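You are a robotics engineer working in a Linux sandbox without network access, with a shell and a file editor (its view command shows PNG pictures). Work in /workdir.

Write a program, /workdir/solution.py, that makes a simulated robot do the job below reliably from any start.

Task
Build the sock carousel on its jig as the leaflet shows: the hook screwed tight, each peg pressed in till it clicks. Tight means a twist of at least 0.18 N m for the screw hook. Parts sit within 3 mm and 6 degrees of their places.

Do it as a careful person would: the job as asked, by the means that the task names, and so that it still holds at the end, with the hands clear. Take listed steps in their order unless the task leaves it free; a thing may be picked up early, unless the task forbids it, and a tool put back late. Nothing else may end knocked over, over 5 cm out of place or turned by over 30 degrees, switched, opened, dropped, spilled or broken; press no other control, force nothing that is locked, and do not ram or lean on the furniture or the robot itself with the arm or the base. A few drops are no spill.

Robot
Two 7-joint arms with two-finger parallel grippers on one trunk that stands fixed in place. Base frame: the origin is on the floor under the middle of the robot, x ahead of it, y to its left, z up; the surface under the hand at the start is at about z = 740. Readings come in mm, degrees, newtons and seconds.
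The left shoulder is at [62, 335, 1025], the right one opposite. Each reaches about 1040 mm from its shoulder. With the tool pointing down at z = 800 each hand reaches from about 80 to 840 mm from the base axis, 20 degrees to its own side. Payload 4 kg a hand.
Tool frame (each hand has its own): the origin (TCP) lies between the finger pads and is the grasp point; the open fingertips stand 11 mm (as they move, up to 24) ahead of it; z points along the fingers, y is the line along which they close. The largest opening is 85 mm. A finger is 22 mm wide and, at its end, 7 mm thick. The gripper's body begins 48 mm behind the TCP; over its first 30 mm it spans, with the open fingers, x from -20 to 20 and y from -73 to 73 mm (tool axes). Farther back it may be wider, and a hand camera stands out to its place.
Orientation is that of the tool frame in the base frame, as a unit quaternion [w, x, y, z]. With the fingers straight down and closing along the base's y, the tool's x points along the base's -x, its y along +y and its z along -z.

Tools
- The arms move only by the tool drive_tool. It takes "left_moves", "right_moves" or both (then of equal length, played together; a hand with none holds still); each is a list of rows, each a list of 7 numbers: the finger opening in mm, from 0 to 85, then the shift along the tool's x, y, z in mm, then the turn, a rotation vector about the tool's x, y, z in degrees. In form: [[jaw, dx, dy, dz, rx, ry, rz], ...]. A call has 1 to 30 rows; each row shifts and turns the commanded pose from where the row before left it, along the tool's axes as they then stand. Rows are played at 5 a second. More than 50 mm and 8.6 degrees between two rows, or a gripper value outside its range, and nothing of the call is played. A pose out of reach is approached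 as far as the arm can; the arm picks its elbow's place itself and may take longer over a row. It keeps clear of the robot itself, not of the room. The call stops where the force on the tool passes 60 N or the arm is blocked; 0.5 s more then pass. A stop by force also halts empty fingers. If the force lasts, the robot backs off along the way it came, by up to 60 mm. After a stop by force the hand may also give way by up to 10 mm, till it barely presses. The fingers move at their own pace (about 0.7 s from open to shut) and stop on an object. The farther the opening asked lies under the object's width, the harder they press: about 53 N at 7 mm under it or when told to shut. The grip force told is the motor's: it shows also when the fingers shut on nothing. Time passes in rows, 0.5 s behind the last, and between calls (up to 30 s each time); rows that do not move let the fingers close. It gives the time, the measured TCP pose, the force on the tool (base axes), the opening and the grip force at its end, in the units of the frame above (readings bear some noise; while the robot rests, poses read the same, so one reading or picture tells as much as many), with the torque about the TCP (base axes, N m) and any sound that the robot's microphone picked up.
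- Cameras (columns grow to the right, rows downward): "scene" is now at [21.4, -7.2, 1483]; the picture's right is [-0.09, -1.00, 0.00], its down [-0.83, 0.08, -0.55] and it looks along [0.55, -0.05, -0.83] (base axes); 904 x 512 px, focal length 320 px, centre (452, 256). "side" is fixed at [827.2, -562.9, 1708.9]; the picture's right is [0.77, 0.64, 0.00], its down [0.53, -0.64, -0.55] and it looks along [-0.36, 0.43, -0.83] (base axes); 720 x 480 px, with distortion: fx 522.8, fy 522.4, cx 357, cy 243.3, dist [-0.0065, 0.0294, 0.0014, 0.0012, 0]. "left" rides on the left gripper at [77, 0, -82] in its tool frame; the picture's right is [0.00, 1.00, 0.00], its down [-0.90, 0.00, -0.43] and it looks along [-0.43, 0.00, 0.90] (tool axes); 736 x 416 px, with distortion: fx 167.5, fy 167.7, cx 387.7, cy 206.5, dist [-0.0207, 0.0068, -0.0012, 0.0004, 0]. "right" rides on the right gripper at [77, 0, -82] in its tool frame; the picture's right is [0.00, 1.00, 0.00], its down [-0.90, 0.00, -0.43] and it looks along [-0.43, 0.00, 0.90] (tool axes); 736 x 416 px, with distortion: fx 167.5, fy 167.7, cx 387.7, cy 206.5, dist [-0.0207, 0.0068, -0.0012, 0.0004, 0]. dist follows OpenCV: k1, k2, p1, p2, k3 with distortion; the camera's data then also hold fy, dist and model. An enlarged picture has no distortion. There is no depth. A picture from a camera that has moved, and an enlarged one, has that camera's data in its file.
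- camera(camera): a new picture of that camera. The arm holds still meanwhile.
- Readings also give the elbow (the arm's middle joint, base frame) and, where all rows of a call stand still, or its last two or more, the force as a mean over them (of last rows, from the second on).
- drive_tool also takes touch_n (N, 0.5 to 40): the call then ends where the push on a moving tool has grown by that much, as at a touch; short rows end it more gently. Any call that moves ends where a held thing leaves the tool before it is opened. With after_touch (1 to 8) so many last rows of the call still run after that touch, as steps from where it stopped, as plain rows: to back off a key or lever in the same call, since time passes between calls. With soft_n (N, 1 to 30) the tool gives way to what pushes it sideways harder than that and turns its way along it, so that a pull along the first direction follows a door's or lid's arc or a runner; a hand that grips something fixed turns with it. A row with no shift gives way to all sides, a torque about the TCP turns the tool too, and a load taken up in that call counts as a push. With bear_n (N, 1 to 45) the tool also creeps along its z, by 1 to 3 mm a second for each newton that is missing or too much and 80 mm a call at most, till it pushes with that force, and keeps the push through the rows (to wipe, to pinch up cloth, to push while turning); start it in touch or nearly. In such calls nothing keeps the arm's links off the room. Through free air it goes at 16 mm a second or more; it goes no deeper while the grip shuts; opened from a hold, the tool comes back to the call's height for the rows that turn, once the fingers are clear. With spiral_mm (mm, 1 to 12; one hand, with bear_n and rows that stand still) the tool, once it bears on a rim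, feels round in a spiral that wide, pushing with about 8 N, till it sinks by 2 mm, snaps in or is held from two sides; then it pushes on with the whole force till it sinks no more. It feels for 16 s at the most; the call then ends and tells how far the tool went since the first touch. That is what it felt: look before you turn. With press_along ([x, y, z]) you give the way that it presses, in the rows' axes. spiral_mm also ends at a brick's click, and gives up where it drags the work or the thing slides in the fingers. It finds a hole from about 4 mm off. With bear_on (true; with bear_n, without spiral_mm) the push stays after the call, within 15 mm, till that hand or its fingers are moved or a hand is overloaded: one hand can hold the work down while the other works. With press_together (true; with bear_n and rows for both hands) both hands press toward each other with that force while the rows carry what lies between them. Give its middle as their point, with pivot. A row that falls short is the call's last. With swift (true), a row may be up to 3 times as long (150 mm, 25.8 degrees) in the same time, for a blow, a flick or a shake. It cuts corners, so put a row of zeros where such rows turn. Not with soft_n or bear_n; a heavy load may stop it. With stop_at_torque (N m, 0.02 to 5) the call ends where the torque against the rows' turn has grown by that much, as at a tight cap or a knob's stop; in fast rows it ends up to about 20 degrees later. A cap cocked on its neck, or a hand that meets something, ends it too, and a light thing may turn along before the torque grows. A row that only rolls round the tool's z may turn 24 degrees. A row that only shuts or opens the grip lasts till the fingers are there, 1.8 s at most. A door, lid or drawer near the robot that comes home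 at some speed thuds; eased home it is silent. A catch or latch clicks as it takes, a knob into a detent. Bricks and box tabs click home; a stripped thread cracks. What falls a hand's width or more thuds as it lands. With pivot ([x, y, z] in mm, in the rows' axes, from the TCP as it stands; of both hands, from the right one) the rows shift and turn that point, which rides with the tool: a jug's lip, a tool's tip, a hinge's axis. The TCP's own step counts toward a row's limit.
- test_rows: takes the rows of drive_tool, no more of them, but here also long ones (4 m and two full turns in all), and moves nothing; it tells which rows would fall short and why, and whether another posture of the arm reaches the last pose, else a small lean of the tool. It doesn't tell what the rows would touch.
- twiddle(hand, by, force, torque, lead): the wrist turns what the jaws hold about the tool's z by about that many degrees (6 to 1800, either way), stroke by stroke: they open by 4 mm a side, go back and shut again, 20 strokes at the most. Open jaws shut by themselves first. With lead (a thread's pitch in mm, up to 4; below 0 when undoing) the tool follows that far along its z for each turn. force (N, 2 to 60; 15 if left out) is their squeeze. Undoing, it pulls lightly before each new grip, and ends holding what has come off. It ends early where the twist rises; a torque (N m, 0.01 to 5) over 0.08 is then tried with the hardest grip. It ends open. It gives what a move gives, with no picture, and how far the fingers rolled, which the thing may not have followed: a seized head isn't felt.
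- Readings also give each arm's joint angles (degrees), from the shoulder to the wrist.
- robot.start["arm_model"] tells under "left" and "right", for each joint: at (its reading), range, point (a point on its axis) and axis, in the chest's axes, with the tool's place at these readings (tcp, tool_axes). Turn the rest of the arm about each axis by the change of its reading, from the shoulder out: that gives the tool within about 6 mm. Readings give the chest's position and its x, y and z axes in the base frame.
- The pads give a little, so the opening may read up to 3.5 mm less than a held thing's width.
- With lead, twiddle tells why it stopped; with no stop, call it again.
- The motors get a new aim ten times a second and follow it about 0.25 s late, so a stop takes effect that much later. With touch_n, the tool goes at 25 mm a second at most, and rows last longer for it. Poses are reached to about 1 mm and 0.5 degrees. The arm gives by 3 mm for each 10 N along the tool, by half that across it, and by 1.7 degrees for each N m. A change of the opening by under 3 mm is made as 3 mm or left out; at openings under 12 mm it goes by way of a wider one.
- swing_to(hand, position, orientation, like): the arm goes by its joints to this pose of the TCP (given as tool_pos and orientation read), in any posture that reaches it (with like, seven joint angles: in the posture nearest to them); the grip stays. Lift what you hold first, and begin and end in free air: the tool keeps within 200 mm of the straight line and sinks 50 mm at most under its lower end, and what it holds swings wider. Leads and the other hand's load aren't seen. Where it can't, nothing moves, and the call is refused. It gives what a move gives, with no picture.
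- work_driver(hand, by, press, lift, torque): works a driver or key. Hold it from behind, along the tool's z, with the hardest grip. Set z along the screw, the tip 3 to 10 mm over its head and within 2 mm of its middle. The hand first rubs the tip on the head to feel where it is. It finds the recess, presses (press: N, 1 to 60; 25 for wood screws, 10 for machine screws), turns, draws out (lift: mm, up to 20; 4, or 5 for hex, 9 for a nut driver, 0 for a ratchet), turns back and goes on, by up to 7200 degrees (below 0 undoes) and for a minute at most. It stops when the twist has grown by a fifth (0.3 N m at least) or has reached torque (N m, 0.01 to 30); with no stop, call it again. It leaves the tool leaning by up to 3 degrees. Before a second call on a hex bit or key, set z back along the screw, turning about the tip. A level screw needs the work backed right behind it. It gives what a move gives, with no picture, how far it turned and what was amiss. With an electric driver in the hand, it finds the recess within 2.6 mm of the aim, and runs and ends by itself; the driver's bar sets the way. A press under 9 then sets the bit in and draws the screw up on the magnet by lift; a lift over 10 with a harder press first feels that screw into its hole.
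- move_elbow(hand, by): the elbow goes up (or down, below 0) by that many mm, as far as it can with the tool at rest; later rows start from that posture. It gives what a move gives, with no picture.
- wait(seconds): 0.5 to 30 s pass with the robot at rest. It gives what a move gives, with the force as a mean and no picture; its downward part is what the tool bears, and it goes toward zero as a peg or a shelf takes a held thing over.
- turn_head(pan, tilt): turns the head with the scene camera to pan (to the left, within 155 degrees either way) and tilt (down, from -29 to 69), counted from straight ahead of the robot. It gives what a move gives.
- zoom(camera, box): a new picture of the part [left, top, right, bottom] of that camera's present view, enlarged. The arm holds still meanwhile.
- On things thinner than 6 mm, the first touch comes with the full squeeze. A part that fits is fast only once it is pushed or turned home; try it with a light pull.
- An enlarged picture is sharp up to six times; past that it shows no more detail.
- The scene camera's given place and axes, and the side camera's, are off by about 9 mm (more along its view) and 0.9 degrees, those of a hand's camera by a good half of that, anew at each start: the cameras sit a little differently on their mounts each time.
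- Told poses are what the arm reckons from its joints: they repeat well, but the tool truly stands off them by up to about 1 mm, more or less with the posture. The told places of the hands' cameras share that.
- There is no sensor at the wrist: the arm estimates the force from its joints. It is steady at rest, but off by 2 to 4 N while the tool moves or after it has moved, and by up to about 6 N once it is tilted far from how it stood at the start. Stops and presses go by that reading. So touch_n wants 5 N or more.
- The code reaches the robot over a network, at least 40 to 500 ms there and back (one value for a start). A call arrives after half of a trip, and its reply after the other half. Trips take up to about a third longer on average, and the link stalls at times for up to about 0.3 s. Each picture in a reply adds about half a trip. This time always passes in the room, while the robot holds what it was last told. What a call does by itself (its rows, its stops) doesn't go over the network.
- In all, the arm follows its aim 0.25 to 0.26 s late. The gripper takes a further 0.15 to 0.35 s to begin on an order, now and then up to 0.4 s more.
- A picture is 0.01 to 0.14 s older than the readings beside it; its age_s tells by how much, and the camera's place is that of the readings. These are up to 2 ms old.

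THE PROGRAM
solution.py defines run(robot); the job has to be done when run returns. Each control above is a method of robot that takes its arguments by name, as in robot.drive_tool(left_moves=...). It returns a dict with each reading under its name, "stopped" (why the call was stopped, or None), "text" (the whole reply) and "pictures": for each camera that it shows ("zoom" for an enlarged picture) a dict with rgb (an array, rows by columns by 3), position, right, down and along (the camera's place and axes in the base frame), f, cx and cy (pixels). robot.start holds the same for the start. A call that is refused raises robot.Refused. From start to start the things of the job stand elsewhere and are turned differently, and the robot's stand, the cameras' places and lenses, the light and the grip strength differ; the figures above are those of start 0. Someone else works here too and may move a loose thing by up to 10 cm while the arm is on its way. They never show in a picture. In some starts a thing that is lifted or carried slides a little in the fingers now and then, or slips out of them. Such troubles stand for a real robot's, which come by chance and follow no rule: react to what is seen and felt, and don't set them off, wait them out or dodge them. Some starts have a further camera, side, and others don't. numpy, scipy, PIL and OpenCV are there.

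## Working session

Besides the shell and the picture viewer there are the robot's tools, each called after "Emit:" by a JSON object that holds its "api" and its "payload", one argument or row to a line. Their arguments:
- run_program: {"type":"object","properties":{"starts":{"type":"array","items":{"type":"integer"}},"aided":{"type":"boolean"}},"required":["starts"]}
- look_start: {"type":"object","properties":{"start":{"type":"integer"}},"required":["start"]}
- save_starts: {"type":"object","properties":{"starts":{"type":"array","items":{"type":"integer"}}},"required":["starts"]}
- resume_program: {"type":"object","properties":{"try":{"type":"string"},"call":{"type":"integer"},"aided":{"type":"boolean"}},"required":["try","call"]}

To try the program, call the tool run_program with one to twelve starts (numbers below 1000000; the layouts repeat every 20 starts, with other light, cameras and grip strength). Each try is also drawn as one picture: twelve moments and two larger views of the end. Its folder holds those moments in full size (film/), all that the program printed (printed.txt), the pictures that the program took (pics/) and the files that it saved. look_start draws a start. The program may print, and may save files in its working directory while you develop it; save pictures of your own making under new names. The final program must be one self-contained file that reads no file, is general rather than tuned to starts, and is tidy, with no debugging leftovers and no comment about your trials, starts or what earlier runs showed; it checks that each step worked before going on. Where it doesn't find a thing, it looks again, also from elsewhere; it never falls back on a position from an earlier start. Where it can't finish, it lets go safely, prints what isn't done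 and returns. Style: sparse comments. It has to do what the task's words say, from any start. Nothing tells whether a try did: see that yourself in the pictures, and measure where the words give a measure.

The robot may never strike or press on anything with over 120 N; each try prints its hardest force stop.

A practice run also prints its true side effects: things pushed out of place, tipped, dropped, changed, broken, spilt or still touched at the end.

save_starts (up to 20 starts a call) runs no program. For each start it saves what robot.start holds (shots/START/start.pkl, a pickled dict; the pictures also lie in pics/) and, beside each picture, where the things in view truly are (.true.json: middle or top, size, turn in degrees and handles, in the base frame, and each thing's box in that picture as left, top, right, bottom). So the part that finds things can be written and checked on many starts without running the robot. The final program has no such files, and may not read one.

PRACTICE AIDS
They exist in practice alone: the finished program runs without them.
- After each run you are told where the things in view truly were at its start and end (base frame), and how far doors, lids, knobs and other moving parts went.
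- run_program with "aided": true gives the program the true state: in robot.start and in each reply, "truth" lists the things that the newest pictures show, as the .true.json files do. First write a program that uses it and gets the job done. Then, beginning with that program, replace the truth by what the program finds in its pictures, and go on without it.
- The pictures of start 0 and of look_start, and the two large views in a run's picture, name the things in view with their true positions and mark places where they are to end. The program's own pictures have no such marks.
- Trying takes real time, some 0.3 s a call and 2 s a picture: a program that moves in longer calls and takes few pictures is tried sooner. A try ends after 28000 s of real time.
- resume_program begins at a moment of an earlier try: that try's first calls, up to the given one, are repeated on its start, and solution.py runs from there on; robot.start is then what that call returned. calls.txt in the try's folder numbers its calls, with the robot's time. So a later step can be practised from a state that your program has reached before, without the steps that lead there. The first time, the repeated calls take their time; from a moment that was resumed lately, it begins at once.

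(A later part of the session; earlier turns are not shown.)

```bash
cd /workdir && ls -la . src work runs | head -120 && wc -l src/*.py
```

```text
.:
total 56
drwxr-xr-x  8 agent agent  4096 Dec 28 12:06 .
drwxr-xr-x 22 root  root   4096 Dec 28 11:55 ..
drwxr-xr-x  2 agent agent  4096 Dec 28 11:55 pics
drwxr-xr-x 40 agent agent  4096 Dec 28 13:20 runs
drwxr-xr-x 22 agent agent  4096 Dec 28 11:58 shots
-rw-r--r--  1 agent agent 22049 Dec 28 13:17 solution.py
drwxr-xr-x  2 agent agent  4096 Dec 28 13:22 src
drwxr-xr-x  3 agent agent  4096 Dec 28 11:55 start0
drwxr-xr-x  2 agent agent  4096 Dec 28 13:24 work

runs:
total 160
drwxr-xr-x 40 agent agent 4096 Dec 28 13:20 .
drwxr-xr-x  8 agent agent 4096 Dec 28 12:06 ..
drwxr-xr-x  3 agent agent 4096 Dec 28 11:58 002_start1
drwxr-xr-x  4 agent agent 4096 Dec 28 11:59 003_start0
drwxr-xr-x  4 agent agent 4096 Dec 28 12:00 004_start0
drwxr-xr-x  4 agent agent 4096 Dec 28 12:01 005_start0
drwxr-xr-x  4 agent agent 4096 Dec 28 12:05 006_start0
drwxr-xr-x  4 agent agent 4096 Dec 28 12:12 007_start0
drwxr-xr-x  4 agent agent 4096 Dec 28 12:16 008_start0
drwxr-xr-x  4 agent agent 4096 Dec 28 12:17 009_start0
drwxr-xr-x  4 agent agent 4096 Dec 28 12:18 010_start0
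drwxr-xr-x  4 agent agent 4096 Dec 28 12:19 011_start0
drwxr-xr-x  4 agent agent 4096 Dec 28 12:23 012_start0
drwxr-xr-x  4 agent agent 4096 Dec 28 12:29 013_start0
drwxr-xr-x  4 agent agent 4096 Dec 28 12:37 014_start0
drwxr-xr-x  4 agent agent 4096 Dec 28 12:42 015_start0
drwxr-xr-x  4 agent agent 4096 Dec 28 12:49 016_start0
drwxr-xr-x  4 agent agent 4096 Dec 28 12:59 017_start0
drwxr-xr-x  4 agent agent 4096 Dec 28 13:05 018_start0
drwxr-xr-x  4 agent agent 4096 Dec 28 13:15 019_start0
drwxr-xr-x  4 agent agent 4096 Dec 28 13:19 020_start0
drwxr-xr-x  4 agent agent 4096 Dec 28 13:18 020_start1
drwxr-xr-x  4 agent agent 4096 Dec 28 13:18 020_start2
drwxr-xr-x  4 agent agent 4096 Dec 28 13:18 020_start3
drwxr-xr-x  4 agent agent 4096 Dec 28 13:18 020_start4
drwxr-xr-x  4 agent agent 4096 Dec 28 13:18 020_start5
drwxr-xr-x  4 agent agent 4096 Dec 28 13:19 020_start6
drwxr-xr-x  4 agent agent 4096 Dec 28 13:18 020_start7
drwxr-xr-x  4 agent agent 4096 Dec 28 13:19 020_start8
drwxr-xr-x  4 agent agent 4096 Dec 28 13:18 020_start9
drwxr-xr-x  4 agent agent 4096 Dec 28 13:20 021_start10
drwxr-xr-x  4 agent agent 4096 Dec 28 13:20 021_start11
drwxr-xr-x  4 agent agent 4096 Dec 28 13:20 021_start12
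drwxr-xr-x  4 agent agent 4096 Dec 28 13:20 021_start13
drwxr-xr-x  4 agent agent 4096 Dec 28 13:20 021_start14
drwxr-xr-x  4 agent agent 4096 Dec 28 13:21 021_start15
drwxr-xr-x  4 agent agent 4096 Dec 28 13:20 021_start16
drwxr-xr-x  4 agent agent 4096 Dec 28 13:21 021_start17
drwxr-xr-x  4 agent agent 4096 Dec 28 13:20 021_start18
drwxr-xr-x  4 agent agent 4096 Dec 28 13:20 021_start19

src:
total 44
drwxr-xr-x 2 agent agent 4096 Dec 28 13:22 .
drwxr-xr-x 8 agent agent 4096 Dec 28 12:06 ..
-rw-r--r-- 1 agent agent 6307 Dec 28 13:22 a_geo.py
-rw-r--r-- 1 agent agent 5374 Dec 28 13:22 b_parts.py
-rw-r--r-- 1 agent agent 6115 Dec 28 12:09 c_view.py
-rw-r--r-- 1 agent agent 3789 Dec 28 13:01 d_hand.py
-rw-r--r-- 1 agent agent 5208 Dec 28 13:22 e_find.py

work:
total 8928
drwxr-xr-x 2 agent agent    4096 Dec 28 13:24 .
drwxr-xr-x 8 agent agent    4096 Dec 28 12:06 ..
-rw-r--r-- 1 agent agent  996443 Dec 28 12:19 a.png
-rw-r--r-- 1 agent agent 2482432 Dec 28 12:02 b.png
-rw-r--r-- 1 agent agent     744 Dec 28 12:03 c1.py
-rw-r--r-- 1 agent agent     875 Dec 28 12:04 c2.py
-rw-r--r-- 1 agent agent     678 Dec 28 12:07 cal0.pkl
-rw-r--r-- 1 agent agent    1570 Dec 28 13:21 col.py
-rw-r--r-- 1 agent agent    1094 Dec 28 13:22 dbg.py
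-rw-r--r-- 1 agent agent    3746 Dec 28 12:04 dev.py
-rw-r--r-- 1 agent agent    1125 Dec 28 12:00 e1.py
-rw-r--r-- 1 agent agent    1027 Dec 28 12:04 e2.py
-rw-r--r-- 1 agent agent    3403 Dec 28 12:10 e3.py
-rw-r--r-- 1 agent agent     559 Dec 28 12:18 e4.py
-rw-r--r-- 1 agent agent     886 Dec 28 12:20 e5.py
-rw-r--r-- 1 agent agent    2600 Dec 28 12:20 e5a.py
-rw-r--r-- 1 agent agent    1789 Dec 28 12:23 e6.py
-rw-r--r-- 1 agent agent    1082 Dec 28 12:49 e7.py
-rw-r--r-- 1 agent agent    2419 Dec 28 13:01 e8.py
-rw-r--r-- 1 agent agent    2554 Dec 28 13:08 e9.py
-rw-r--r-- 1 agent agent    1622 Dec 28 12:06 f1.py
-rw-r--r-- 1 agent agent     999 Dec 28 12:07 f2.py
-rw-r--r-- 1 agent agent    1152 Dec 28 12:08 f3.py
-rw-r--r-- 1 agent agent    2406 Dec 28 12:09 f4.py
-rw-r--r-- 1 agent agent     860 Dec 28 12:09 f5.py
-rw-r--r-- 1 agent agent    1256 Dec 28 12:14 f6.py
-rw-r--r-- 1 agent agent     717 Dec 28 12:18 g1.py
-rw-r--r-- 1 agent agent   57428 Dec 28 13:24 layouts.pkl
-rw-r--r-- 1 agent agent 1733889 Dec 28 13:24 m0.png
-rw-r--r-- 1 agent agent 3730333 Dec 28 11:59 m1.png
-rw-r--r-- 1 agent agent     571 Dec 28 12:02 mo.py
-rw-r--r-- 1 agent agent     416 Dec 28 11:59 mont.py
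-rw-r--r-- 1 agent agent     731 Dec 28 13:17 s1.py
-rw-r--r-- 1 agent agent    1181 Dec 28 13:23 t1.py
-rw-r--r-- 1 agent agent    2964 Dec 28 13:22 tk.py
-rw-r--r-- 1 agent agent     881 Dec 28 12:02 tr.py
  185 src/a_geo.py
  160 src/b_parts.py
  134 src/c_view.py
   90 src/d_hand.py
  108 src/e_find.py
  677 total
```

```bash
cd /workdir && cat src/a_geo.py src/b_parts.py
```

```text
"""Builds the sock carousel: hub, four arms, cover, hook, red pegs, yellow pegs.

Lengths are mm, angles degrees. A pose is a 4x4 matrix in the base frame.
"""
import cv2
import numpy as np
from scipy.spatial.transform import Rotation

TABLE = 740.0


# ---------------------------------------------------------------- poses

def shift(x=0.0, y=0.0, z=0.0):
    T = np.eye(4)
    T[:3, 3] = x, y, z
    return T


def turn(x=0.0, y=0.0, z=0.0):
    T = np.eye(4)
    T[:3, :3] = Rotation.from_rotvec([x, y, z], degrees=True).as_matrix()
    return T


def nudge(v):
    return shift(*v[:3]) @ turn(*v[3:])


def inv(T):
    return np.linalg.inv(T)


def apply(T, P):
    return np.asarray(P, float) @ T[:3, :3].T + T[:3, 3]


def rotvec(T):
    return Rotation.from_matrix(T[:3, :3]).as_rotvec(degrees=True)


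def heading(T):
    return np.degrees(np.arctan2(T[1, 0], T[0, 0]))


def tilt(T):
    return np.degrees(np.arccos(np.clip(T[2, 2], -1, 1)))


def wrap(a, period=360.0):
    return (a + period / 2) % period - period / 2


def ramp(value, low, high):
    return np.clip((value - low) / (high - low), 0, 1)


def unit(v):
    return v / np.maximum(np.linalg.norm(v, axis=-1, keepdims=True), 1e-9)


def apart(A, B):
    return np.linalg.norm(A[:3, 3] - B[:3, 3]), np.linalg.norm(rotvec(inv(A) @ B))


FLIP = turn(y=180)


# ---------------------------------------------------------------- shapes

class Shape:
    """Edges to be seen, tubes whose outline is seen, and convex solids that hide things."""

    def __init__(self, step=1.5):
        self.step = step
        self.points, self.tangents = np.zeros((0, 3)), np.zeros((0, 3))
        self.cores, self.axes, self.radii = np.zeros((0, 3)), np.zeros((0, 3)), np.zeros(0)
        self.solids, self.corners = [], []

    def _along(self, a, b):
        a, b = np.array(a, float), np.array(b, float)
        n = int(np.linalg.norm(b - a) / self.step + 0.37) + 1
        return a + np.outer((np.arange(n) + 1) / (n + 1), b - a), np.tile(unit(b - a), (n, 1))

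    def _edge(self, points, tangents):
        self.points = np.vstack([self.points, points])
        self.tangents = np.vstack([self.tangents, tangents])

    def line(self, a, b):
        self._edge(*self._along(a, b))

    def rectangle(self, x0, x1, y0, y1, z):
        corners = [(x0, y0, z), (x1, y0, z), (x1, y1, z), (x0, y1, z)]
        for k in range(4):
            self.line(corners[k - 1], corners[k])

    def arc(self, x, y, z, r, start=0.0, end=360.0):
        n = max(8, int(np.radians(end - start) * r / self.step + 0.37))
        a = np.radians(start + (end - start) * (np.arange(n) + 0.5) / n)
        c, s = np.cos(a), np.sin(a)
        self._edge(np.c_[x + r * c, y + r * s, z + 0 * a], np.c_[-s, c, 0 * a])

    def tube(self, a, b, r):
        cores, axes = self._along(a, b)
        self.cores = np.vstack([self.cores, cores])
        self.axes = np.vstack([self.axes, axes])
        self.radii = np.r_[self.radii, np.full(len(cores), r)]

    def prism(self, outline, z0, z1):
        a = np.array(outline, float)
        e = np.roll(a, -1, 0) - a
        n = unit(np.c_[e[:, 1], -e[:, 0], 0 * e[:, 0]])
        sides = np.c_[n, -(n[:, :2] * a).sum(1)]
        self.solids.append(np.vstack([sides, [0, 0, 1, -z1], [0, 0, -1, z0]]))
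        self.corners.append(np.array([(x, y, z) for x, y in outline for z in (z0, z1)], float))

    def block(self, x0, x1, y0, y1, z0, z1):
        self.prism([(x0, y0), (x1, y0), (x1, y1), (x0, y1)], z0, z1)

    def drum(self, x, y, r, z0, z1, sides=16):
        a = np.arange(sides) * 2 * np.pi / sides
        self.prism(np.c_[x + r * np.cos(a), y + r * np.sin(a)], z0, z1)

    def box(self, x0, x1, y0, y1, z0, z1, foot=True):
        self.block(x0, x1, y0, y1, z0, z1)
        self.rectangle(x0, x1, y0, y1, z1)
        if foot:
            self.rectangle(x0, x1, y0, y1, z0)
        for x in (x0, x1):
            for y in (y0, y1):
                self.line((x, y, z0), (x, y, z1))

    def cylinder(self, x, y, r, z0, z1, foot=True):
        self.drum(x, y, r, z0, z1, 24 if r > 10 else 8)
        self.arc(x, y, z1, r)
        if foot:
            self.arc(x, y, z0, r)
        self.tube((x, y, z0), (x, y, z1), r)

    def add(self, other, T=np.eye(4), edges=True):
        if edges:
            self._edge(apply(T, other.points), other.tangents @ T[:3, :3].T)
            self.cores = np.vstack([self.cores, apply(T, other.cores)])
            self.axes = np.vstack([self.axes, other.axes @ T[:3, :3].T])
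            self.radii = np.r_[self.radii, other.radii]
        back = inv(T)
        self.solids += [planes @ back for planes in other.solids]
        self.corners += [apply(T, corners) for corners in other.corners]
        return self

    def edges(self, eye):
        ray = eye - self.cores
        ray -= self.axes * (ray * self.axes).sum(1, keepdims=True)
        sine = (self.radii / np.maximum(np.linalg.norm(ray, axis=1), self.radii + 0.1))[:, None]
        ray = unit(ray)
        side = np.cross(self.axes, ray) * np.sqrt(1 - sine ** 2)
        r = self.radii[:, None]
        rims = [self.cores + r * (ray * sine + s * side) for s in (1, -1)]
        return np.vstack([self.points, *rims]), np.vstack([self.tangents, self.axes, self.axes])

    def hides(self, eye, points, margin=-0.3):
        hidden = np.zeros(len(points), bool)
        ray = points - eye
        for planes in self.solids:
            height = planes[:, :3] @ eye + planes[:, 3] - margin
            rate = ray @ planes[:, :3].T
            t = -height / np.where(np.abs(rate) < 1e-9, 1e-9, rate)
            enter = np.where(rate < 0, t, 0).max(1)
            leave = np.where(rate >= 0, t, 1).min(1)
            hidden |= enter < np.minimum(leave, 1)
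        return hidden

    def outline(self, project, size):
        """The solids as a mask, given a projection of points to pixels."""
        mask = np.zeros(size[::-1], np.uint8)
        for corners in self.corners:
            pixels = np.clip(project(corners), -4000, 4000)
            cv2.fillConvexPoly(mask, cv2.convexHull(np.round(pixels * 8).astype(np.int32)), 1, cv2.LINE_8, 3)
        return mask

    def clearance(self, points):
        gaps = [(points @ planes[:, :3].T + planes[:, 3]).max(1) for planes in self.solids]
        return np.min(gaps, axis=0)


# ---------------------------------------------------------------- the kit and the gripper

def jig_shape():
    """Origin on the table under the key, x toward one of the forks."""
    s = Shape(3).add(board_shape(), turn(z=45))
    post, fork, screw = Shape(1.5), Shape(2), Shape()
    post.cylinder(0, 0, 22, 12, 69.6)
    post.block(-8, 8, -8, 8, 70, 76)
    post.rectangle(-8, 8, -8, 8, 69.8)
    post.rectangle(-7, 7, -7, 7, 77)
    fork.block(109.6, 123.2, -17.9, 17.9, 12, 82)
    fork.rectangle(109.6, 123.2, -17.9, 17.9, 12)
    for x in (109.6, 123.2):
        fork.line((x, -11, 82.1), (x, 11, 82.1))
    for side in (1, -1):
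        y0, y1 = sorted((14 * side, 17.9 * side))
        fork.block(109.6, 123.2, y0, y1, 82, 89.6)
        fork.rectangle(109.6, 123.2, y0, y1, 89.6)
        for x in (109.6, 123.2):
            fork.line((x, 17.9 * side, 12), (x, 17.9 * side, 89.6))
    screw.arc(100.3, 0, 12.5, 4.5)
    for k in range(4):
        s.add(fork, turn(z=90 * k)).add(screw, turn(z=90 * k + 45))
    return s.add(post)


def board_shape():
    s = Shape(3)
    s.box(-119.8, 119.8, -119.8, 119.8, 0, 12, foot=False)
    return s


def hub_shape():
    s, quarter = Shape(1.2), Shape(1.2)
    s.cylinder(0, 0, 29.1, -2, 10, foot=False)
    s.arc(0, 0, 0, 29.1)
    s.box(-9.7, 9.7, -9.7, 9.7, 10, 21.5)
    s.drum(0, 0, 4, 21.5, 44.4, 8)
    s.tube((0, 0, 21.5), (0, 0, 44.4), 4)
    s.arc(0, 0, 45.3, 3)
    corners = [(10.9, 10.9), (26.8, 10.9), (10.9, 26.8)]
    quarter.prism([*corners[:2], (20.4, 20.4), corners[2]], 10, 21.4)
    for z in (10, 21.4):
        for end in corners[1:]:
            quarter.line((*corners[0], z), (*end, z))
    for corner in corners:
        quarter.line((*corner, 10), (*corner, 21.4))
    quarter.arc(0, 0, 21.4, 28.9, 22, 68)
    quarter.drum(20.1, 0, 2.7, 10, 17.8, 8)
    quarter.tube((20.1, 0, 10), (20.1, 0, 17.8), 2.75)
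    quarter.arc(20.1, 0, 18.8, 2.2)
    for k in range(4):
        s.add(quarter, turn(z=90 * k))
    return Shape().add(s, shift(z=2))


def arm_shape():
    """Origin under the middle, x from the pin hole toward the tip."""
    s = Shape(1.5)
    s.box(-74.9, 74.9, -9.9, 9.9, 0, 12)
    s.arc(-66, 0, 12, 3.17)
    s.rectangle(-52.2, -16, -2.05, 2.05, 12)
    for x in SLOTS.values():
        s.rectangle(x - 10.5, x + 10.5, -5.2, 5.2, 12)
    return s


def cover_shape():
    s = Shape(1.5)
    s.cylinder(0, 0, 29, 0, 10)
    s.arc(0, 0, 10, 4.5)
    return s


def hook_shape():
    """Origin under the nut, the ring in the x-z plane."""
    s = Shape(1.2)
    s.cylinder(0, 0, 14.2, 0, 17.5)
    s.drum(0, 0, 12, 17.5, 19.2)
    s.arc(0, 0, 19.2, 12.1)
    s.drum(0, 0, 2.5, 19, 34, 6)
    path = [(0, 0, 20.5), (0, 0, 34)]
    path += [(20.3 * np.cos(a), 0, 58 + 20.3 * np.sin(a)) for a in np.radians(np.linspace(-44, 188, 14))]
    for a, b in zip(path, path[1:]):
        s.tube(a, b, 3.3)
    for x, _, z in path[1:]:
        s.block(x - 2.2, x + 2.2, -2.2, 2.2, z - 2.2, z + 2.2)
    return s


def peg_head_shape():
    """Origin under the head, x along it; its edges are rounded."""
    s, r = Shape(1.0), 1.8
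    x, y, z0, z1 = 14 - r, 7 - r, r, 14 - r
    s.block(-14, 14, -y, y, z0, z1)
    s.block(-x, x, -7, 7, z0, z1)
    s.block(-x, x, -y, y, 0, 14)
    s.block(-13.3, 13.3, -6.3, 6.3, 0.7, 13.3)
    for a in (1, -1):
        for z in (z0, z1):
            s.tube((-x, a * y, z), (x, a * y, z), r)
            s.tube((a * x, -y, z), (a * x, y, z), r)
        for b in (1, -1):
            s.tube((a * x, b * y, z0), (a * x, b * y, z1), r)
    return s


def peg_shape():
    s = peg_head_shape()
    s.block(-9.4, 9.4, -4.4, 4.4, -12, 0)
    outline = [(9.7, -14), (5.3, -52), (3.8, -59.6)]
    legs = Shape()
    legs.prism([(-9.7, -14), (-3.8, -59.6), (3.8, -59.6), (9.7, -14)], -4.4, 4.4)
    s.add(legs, turn(x=90))
    s.rectangle(-3.8, 3.8, -4.4, 4.4, -59.6)
    for a in (1, -1):
        for y in (4.4, -4.4):
            s.line((9.4 * a, y, 0), (9.4 * a, y, -12))
            for (x0, z0), (x1, z1) in zip(outline, outline[1:]):
                s.line((a * x0, y, z0), (a * x1, y, z1))
    return s


def rest_shape():
    s = Shape(3)
    s.block(-110, 110, -55, 55, 0, 70)
    s.rectangle(-110, 110, -55, 55, 70)
    return s


def leaflet_shape():
    """Origin on the table in the middle of the front edge, x toward the back."""
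    s, side = Shape(5), Shape()
    side.prism([(0, 0), (195, 0), (124, 266)], -210, 210)
    s.line((0, -210, 0), (0, 210, 0))
    for y in (-210, 210):
        s.line((0, y, 0), (124, y, 266))
    return s.add(side, turn(x=90))


def finger_reach(gap):
    """How far the fingertips stand ahead of the TCP."""
    return min(24.2, -32.4 + np.sqrt(57.15 ** 2 - (gap / 2 - 5.3) ** 2))


def fingers_shape(gap):
    s, tip = Shape(), finger_reach(gap)
    for side in (1, -1):
        s.block(-11.5, 11.5, *sorted((side * gap / 2, side * (gap / 2 + 9))), tip - 38, tip + 0.5)
        s.block(-19, 19, *sorted((side * (gap / 2 - 2), side * 75)), -80, tip - 36)
    return s


SLOTS = {"red": 4.2, "yellow": 56.1}
JIG, HUB, ARM, COVER, HOOK = jig_shape(), hub_shape(), arm_shape(), cover_shape(), hook_shape()
HEAD, PEG, REST, LEAFLET = peg_head_shape(), peg_shape(), rest_shape(), leaflet_shape()
HOLES = [shift(x, y, 70) for x in (-75, -25, 25, 75) for y in (-30, 30)]
CAMERA = shift(77, 0, -82) @ turn(z=90) @ turn(x=-25.55)
```

```bash
cd /workdir && cat src/c_view.py src/d_hand.py src/e_find.py
```

```text
# ---------------------------------------------------------------- pictures

class View:
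    """An enlarged picture with its camera; `mask` holds what stands in the way."""

    def __init__(self, picture, mount=np.eye(4), mask=None):
        self.rgb = picture["rgb"]
        self.f = picture["f"]
        self.centre = np.array([picture["cx"], picture["cy"]]) - 0.5
        self.told = camera_pose(picture)
        self.pose = self.told @ mount
        self.mask = mask or Shape()
        self.size = np.array(self.rgb.shape[1::-1])
        self.tone = cv2.GaussianBlur(self.rgb.astype(np.float32), (0, 0), 0.9)

    @property
    def eye(self):
        return self.pose[:3, 3]

    def project(self, points):
        q = (points - self.eye) @ self.pose[:3, :3]
        return self.centre + self.f * q[..., :2] / np.maximum(q[..., 2:], 1.0)

    def rays(self, pixels):
        q = (np.asarray(pixels, float) - self.centre) / self.f
        return np.concatenate([q, np.ones_like(q[..., :1])], -1) @ self.pose[:3, :3].T

    def on_level(self, pixels, z):
        rays = self.rays(pixels)
        return self.eye + rays * (z - self.eye[2]) / np.minimum(rays[..., 2:], -1e-3)

    def inside(self, pixels, border=3):
        return ((pixels > border) & (pixels < self.size - 1 - border)).all(-1)

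    def sample(self, image, pixels):
        flat = pixels.reshape(len(pixels), -1, 2).astype(np.float32)
        parts = [cv2.remap(image, flat[k:k + 20000], None, cv2.INTER_LINEAR, borderMode=cv2.BORDER_REPLICATE)
                 for k in range(0, len(flat), 20000)]
        return np.concatenate(parts).reshape(pixels.shape[:-1] + image.shape[2:])

    def visible(self, shape, T):
        """Edge points of the shape at T that can be seen, in the shape's own frame."""
        eye = apply(inv(T), self.eye)
        points, tangents = shape.edges(eye)
        world = apply(T, points)
        keep = self.inside(self.project(world)) & ~shape.hides(eye, points)
        keep &= ~self.mask.hides(self.eye, world, 0.3)
        keep &= np.abs((unit(points - eye) * tangents).sum(1)) < 0.97
        return np.flatnonzero(keep), points[keep], tangents[keep]

    def normals(self, points, tangents):
        pixels = self.project(points)
        t = unit(self.project(points + 0.2 * tangents) - pixels)
        return pixels, np.stack([-t[..., 1], t[..., 0]], -1)

    def find_edges(self, points, tangents, reach):
        """Looks across each edge, `reach` mm either way, for the picture's nearest strong edge."""
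        pixels, normals = self.normals(points, tangents)
        scale = self.f / ((points - self.eye) @ self.pose[:3, 2])
        span = np.maximum(reach * scale, 2.0)[:, None]
        n = int(min(span.max(), 70)) + 2
        steps = np.arange(-n, n + 1.0)
        across = pixels[:, None] + steps[:, None] * normals[:, None]
        along = np.stack([normals[:, 1], -normals[:, 0]], -1)[:, None]
        tone = sum(self.sample(self.tone, across + k * along) for k in (-1.5, 0, 1.5)) / 3
        slope = np.linalg.norm(tone[:, 2:] - tone[:, :-2], axis=2) / 2 / (tone.mean((1, 2))[:, None] + 25)
        mid, steps = slope[:, 1:-1], steps[2:-2]
        peak = (mid >= slope[:, :-2]) & (mid > slope[:, 2:]) & (np.abs(steps) <= span)
        worth = peak * np.minimum(mid, 0.12) * np.exp(-(steps / span) ** 2)
        best, row = worth.argmax(1), np.arange(len(points))
        a, b, c = slope[row, best], slope[row, best + 1], slope[row, best + 2]
        offset = steps[best] + np.clip((a - c) / np.minimum(2 * (a - 2 * b + c), -1e-9), -1, 1)
        weight = np.clip((b - 0.012) / 0.04, 0, 1) * (worth[row, best] > 0)
        return pixels + offset[:, None] * normals, normals / scale[:, None], weight


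def camera_pose(picture):
    T = np.eye(4)
    T[:3, :3] = Rotation.from_matrix(np.c_[picture["right"], picture["down"], picture["along"]]).as_matrix()
    T[:3, 3] = picture["position"]
    return T


def solve(stage, spread, reaches):
    """Fits parameters so that model edges meet picture edges.

    stage(v) sets the cameras and returns (view, shape, pose) triples; `spread` is how far each
    parameter may be expected to be from zero. Returns v and the share of edges that were met.
    """
    spread = np.asarray(spread, float)
    v = np.zeros(len(spread))
    share = 0.0
    for reach in reaches:
        pairs = []
        for view, shape, T in stage(v):
            _, points, tangents = view.visible(shape, T)
            if len(points):
                pairs.append((points, *view.find_edges(apply(T, points), tangents @ T[:3, :3].T, reach)))
            else:
                pairs.append((points, np.zeros((0, 2)), np.zeros((0, 2)), np.zeros(0)))
        weight = np.concatenate([pair[3] for pair in pairs])
        if len(weight) < 12:
            return v, 0.0

        def misses(u):
            return np.concatenate([((view.project(apply(T, points)) - pixels) * normals).sum(1)
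                                   for (view, _, T), (points, pixels, normals, _) in zip(stage(u), pairs)])

        miss = misses(v)
        slopes = np.stack([(misses(v + 0.01 * e) - miss) / 0.01 for e in np.eye(len(v))], 1)
        step, left = np.zeros(len(v)), miss
        for soft in (reach, reach / 2, reach / 4, reach / 4):
            w = weight / (1 + (left / soft) ** 2) ** 2 / max(reach / 2, 0.5) ** 2
            step = -np.linalg.solve(slopes.T @ (slopes * w[:, None]) + np.diag(spread ** -2),
                                    slopes.T @ (w * miss) + v / spread ** 2)
            left = miss + slopes @ step
        v = v + step
        share = np.mean((weight > 0.15) & (np.abs(left) < max(reach / 2, 0.4)))
    stage(v)
    return v, share


FLAT = (20, 20, 0, 0, 0, 20)
FINE = (1.5, 1.0, 0.7, 0.5)


def fit(views, shape, T, spread=FLAT, reaches=FINE):
    """Refines the pose T; `spread` is the freedom along and about the shape's own axes."""
    spread = np.asarray(spread, float)
    free = np.eye(6)[spread > 0]
    v, share = solve(lambda u: [(view, shape, T @ nudge(u @ free)) for view in views], spread[spread > 0], reaches)
    return T @ nudge(v @ free), share


# ---------------------------------------------------------------- the hands

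class Hand:
    def __init__(self, robot, side):
        self.robot, self.side = robot, side
        self.reply = robot.start
        self.aim = self.pose
        self.jaw = 85.0
        self.mount = np.eye(4)
        self.lens = robot.start["pictures"][side]

    def read(self, name):
        return self.reply[f"{self.side}_{name}"]

    @property
    def pose(self):
        w, x, y, z = self.read("orientation")
        T = shift(*self.read("tool_pos"))
        T[:3, :3] = Rotation.from_quat([x, y, z, w]).as_matrix()
        return T

    @property
    def gap(self):
        return self.read("finger_gap")

    def rows(self, poses, step=45.0, spin=8.0):
        """Rows through the poses and the aim after each; rounding is carried into the next row."""
        rows, aims, last = [], [self.aim], self.aim
        for goal in poses:
            way, swing = goal[:3, 3] - last[:3, 3], rotvec(inv(last) @ goal)
            n = int(max(1, np.ceil(np.linalg.norm(way) / step), np.ceil(np.linalg.norm(swing) / spin)))
            for part in np.arange(1, n + 1) / n:
                move = inv(aims[-1]) @ shift(*way * part) @ last @ turn(*swing * part)
                row = np.r_[move[:3, 3].round(1), rotvec(move).round(2)]
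                rows.append([self.jaw, *row.tolist()])
                aims.append(aims[-1] @ nudge(row))
            last = goal
        return rows, aims

    def drive(self, rows, **options):
        self.reply = self.robot.drive_tool(**{f"{self.side}_moves": rows}, **options)
        return self.reply

    def go(self, *poses, step=45.0, spin=8.0, **options):
        """Moves through the poses; False where it was stopped or fell short."""
        rows, aims = self.rows(poses, step, spin)
        for part in np.array_split(np.arange(len(rows)), -(-len(rows) // 30)):
            reply = self.drive([rows[k] for k in part], **options)
            first, self.aim = aims[part[0]], aims[part[-1] + 1]
            if reply["stopped"] or "out of reach" in reply["text"]:
                if "row's line" in str(reply["stopped"]) and len(poses) == 1:
                    way = unit(self.aim[:3, 3] - first[:3, 3])
                    self.aim = shift(*way * (way @ (self.pose - self.aim)[:3, 3])) @ self.aim
                else:
                    self.aim = self.pose
                return False
        return True

    def grip(self, jaw):
        self.jaw = float(jaw)
        self.drive([[self.jaw, 0, 0, 0, 0, 0, 0]])

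    def look(self, points, border=8.0, held=None):
        """An enlarged picture that takes in the points with a border in mm."""
        eye = self.pose @ CAMERA @ self.mount
        picture = zoom_on(self.robot, self.side, self.lens, eye, points, border)
        view = View(picture, self.mount)
        view.tool = view.told @ inv(CAMERA)
        view.mask.add(fingers_shape(self.gap), view.tool)
        return view


def zoom_on(robot, camera, lens, eye, points, border):
    height, width = lens["rgb"].shape[:2]
    q = apply(inv(eye), np.reshape(points, (-1, 3)))
    depth = np.maximum(q[:, 2:], 20)
    pixels = lens["f"] * q[:, :2] / depth + [lens["cx"], lens["cy"]]
    low, high = (pixels - lens["f"] * border / depth).min(0), (pixels + lens["f"] * border / depth).max(0)
    size = np.array([width, height])
    half = size / 2 * np.clip(((high - low) / size).max(), 1 / 6, 0.9)
    middle = np.clip((low + high) / 2, half, size - half)
    box = np.round(np.r_[middle - half, middle + half]).astype(int).tolist()
    return robot.zoom(camera=camera, box=box)["pictures"]["zoom"]


def downward(x, y, z, yaw=0.0):
    """Fingers down; the camera stands on the side away from `yaw`."""
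    return shift(x, y, z) @ turn(z=yaw) @ FLIP


# ---------------------------------------------------------------- finding things

CELL = 2.5
GROUND = np.stack(np.meshgrid(np.arange(80, 980, CELL), np.arange(-720, 720, CELL)), -1)


def tints(view):
    """How much each pixel is of each of the kit's colours, from 0 to 1."""
    tone = view.tone + 2
    light = tone.mean(2)
    dull = (np.ptp(tone, axis=2) < 0.22 * light) & (light > 30) & (light < 150)
    dark = 80.0
    if dull.mean() > 0.15:
        tone = tone / np.median(tone[dull] / light[dull, None], axis=0)
        dark = np.median(light[dull])
    r, g, b = np.moveaxis(tone / (light[..., None] + 8), 2, 0)
    grey = 1 - ramp(np.abs(r - b), 0.14, 0.26)
    bright = ramp(np.log(light / dark), 0.1, 0.75)
    return {"teal": ramp(np.minimum(g, b) - r, 0.05, 0.13),
            "white": bright * grey,
            "wood": ramp(r - b, 0.05, 0.2) * ramp(light / dark, 1.0, 1.4),
            "red": ramp((r - g) - 1.3 * (g - b), 0.08, 0.2) * ramp(r - g, 0.15, 0.3),
            "yellow": ramp((g - b) - 1.3 * (r - g), 0.1, 0.22) * ramp(g - b, 0.25, 0.4),
            "table": grey * (1 - ramp(light / dark, 1.6, 2.0)) * ramp(light / dark, 0.3, 0.45)}


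def colour_share(view, shape, T, colour):
    """How much of what the picture shows of the shape at T has the colour."""
    own = shape.outline(lambda points: view.project(apply(T, points)), view.size)
    own[view.mask.outline(view.project, view.size) > 0] = 0
    return tints(view)[colour][own > 0].mean() if own.sum() > 20 else 0.0


def footprint(shape, T, half):
    return shape.outline(lambda points: apply(T, points)[:, :2] / CELL + half, (2 * half + 1,) * 2)


def grown(mask, mm):
    return cv2.dilate(mask, cv2.getStructuringElement(cv2.MORPH_ELLIPSE, (2 * int(mm / CELL) + 1,) * 2))


class Survey:
    """Pictures of the table from above, merged into ground plans."""

    def __init__(self, views):
        self.views = views
        self.tints = [tints(view) for view in views]
        self.known = Shape()

    def plan(self, colour, height):
        points = np.dstack([GROUND, np.full(GROUND.shape[:2], TABLE + height)])
        total, weight = np.zeros(GROUND.shape[:2], np.float32), 1e-6
        for view, tint in zip(self.views, self.tints):
            pixels = view.project(points)
            free = 1 - Shape().add(view.mask).add(self.known).outline(view.project, view.size)
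            steep = unit(view.eye - points)[..., 2] ** 12
            w = view.sample(cv2.erode(free, None).astype(np.float32), pixels) * view.inside(pixels) * steep
            total += w * view.sample(tint[colour].astype(np.float32), pixels)
            weight = weight + w
        return (total / weight).astype(np.float32)

    def search(self, colour, height, shape, lie, yaws, count, rim=None):
        """The best places for the shape, lying as `lie` says, with their scores."""
        plan = self.plan(colour, height)
        half = int((max(np.linalg.norm(apply(lie, c)[:, :2], axis=1).max() for c in shape.corners) + 30) / CELL)
        best, turned = np.full(plan.shape, -1.0), np.zeros(plan.shape)
        for yaw in yaws:
            own = footprint(shape, turn(z=yaw) @ lie, half)
            band = footprint(rim, turn(z=yaw), half) if rim else grown(own, 13) - grown(own, 3)
            score = cv2.filter2D(plan, -1, own / own.sum() - band / band.sum(), borderType=cv2.BORDER_CONSTANT)
            turned[score > best] = yaw
            best = np.maximum(best, score)
        found = []
        for _ in range(count):
            cell = np.unravel_index(best.argmax(), best.shape)
            T = shift(*GROUND[cell], TABLE) @ turn(z=turned[cell]) @ lie
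            found.append((best[cell], T))
            taken = shape.outline(lambda p: (apply(T, p)[:, :2] - GROUND[0, 0]) / CELL, best.shape[::-1])
            best[(grown(taken, 15) > 0) | (np.linalg.norm(GROUND - GROUND[cell], axis=2) < 20)] = -1
        return found

    def showing(self, shape, T, count=2):
        """The pictures that show the shape at T best."""
        points = apply(T, shape.points[::4])

        def worth(view):
            seen = view.inside(view.project(points)) & ~view.mask.hides(view.eye, points)
            return seen.mean() ** 2 * view.f / np.linalg.norm(view.eye - T[:3, 3]) ** 2
        return sorted(self.views, key=worth, reverse=True)[:count]

    def refine(self, shape, T, spread=FLAT, count=1):
        return fit(self.showing(shape, T, count), shape, T, spread, (8, 6, 4, 3, 2, 2))

    def jig(self):
        score, T = self.search("wood", 12, board_shape(), np.eye(4), range(-45, 45, 3), 1)[0]
        T, share = self.refine(JIG, T @ turn(z=45), (20, 20, 5, 0, 0, 10))
        return T if score > 0.4 and share > 0.3 else None

    def rest(self):
        score, T = self.search("wood", 70, REST, np.eye(4), range(0, 180, 4), 1)[0]
        return self.refine(REST, T)[0] if score > 0.4 else None

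    def leaflet(self):
        foot, front = Shape(), Shape()
        foot.block(2, 22, -210, 210, 0, 1)
        front.block(-22, -2, -210, 210, 0, 1)
        score, T = self.search("white", 0, foot, np.eye(4), range(-50, 51, 2), 1, front)[0]
        return self.refine(LEAFLET, T, count=3)[0] if score > 0.25 else None
```

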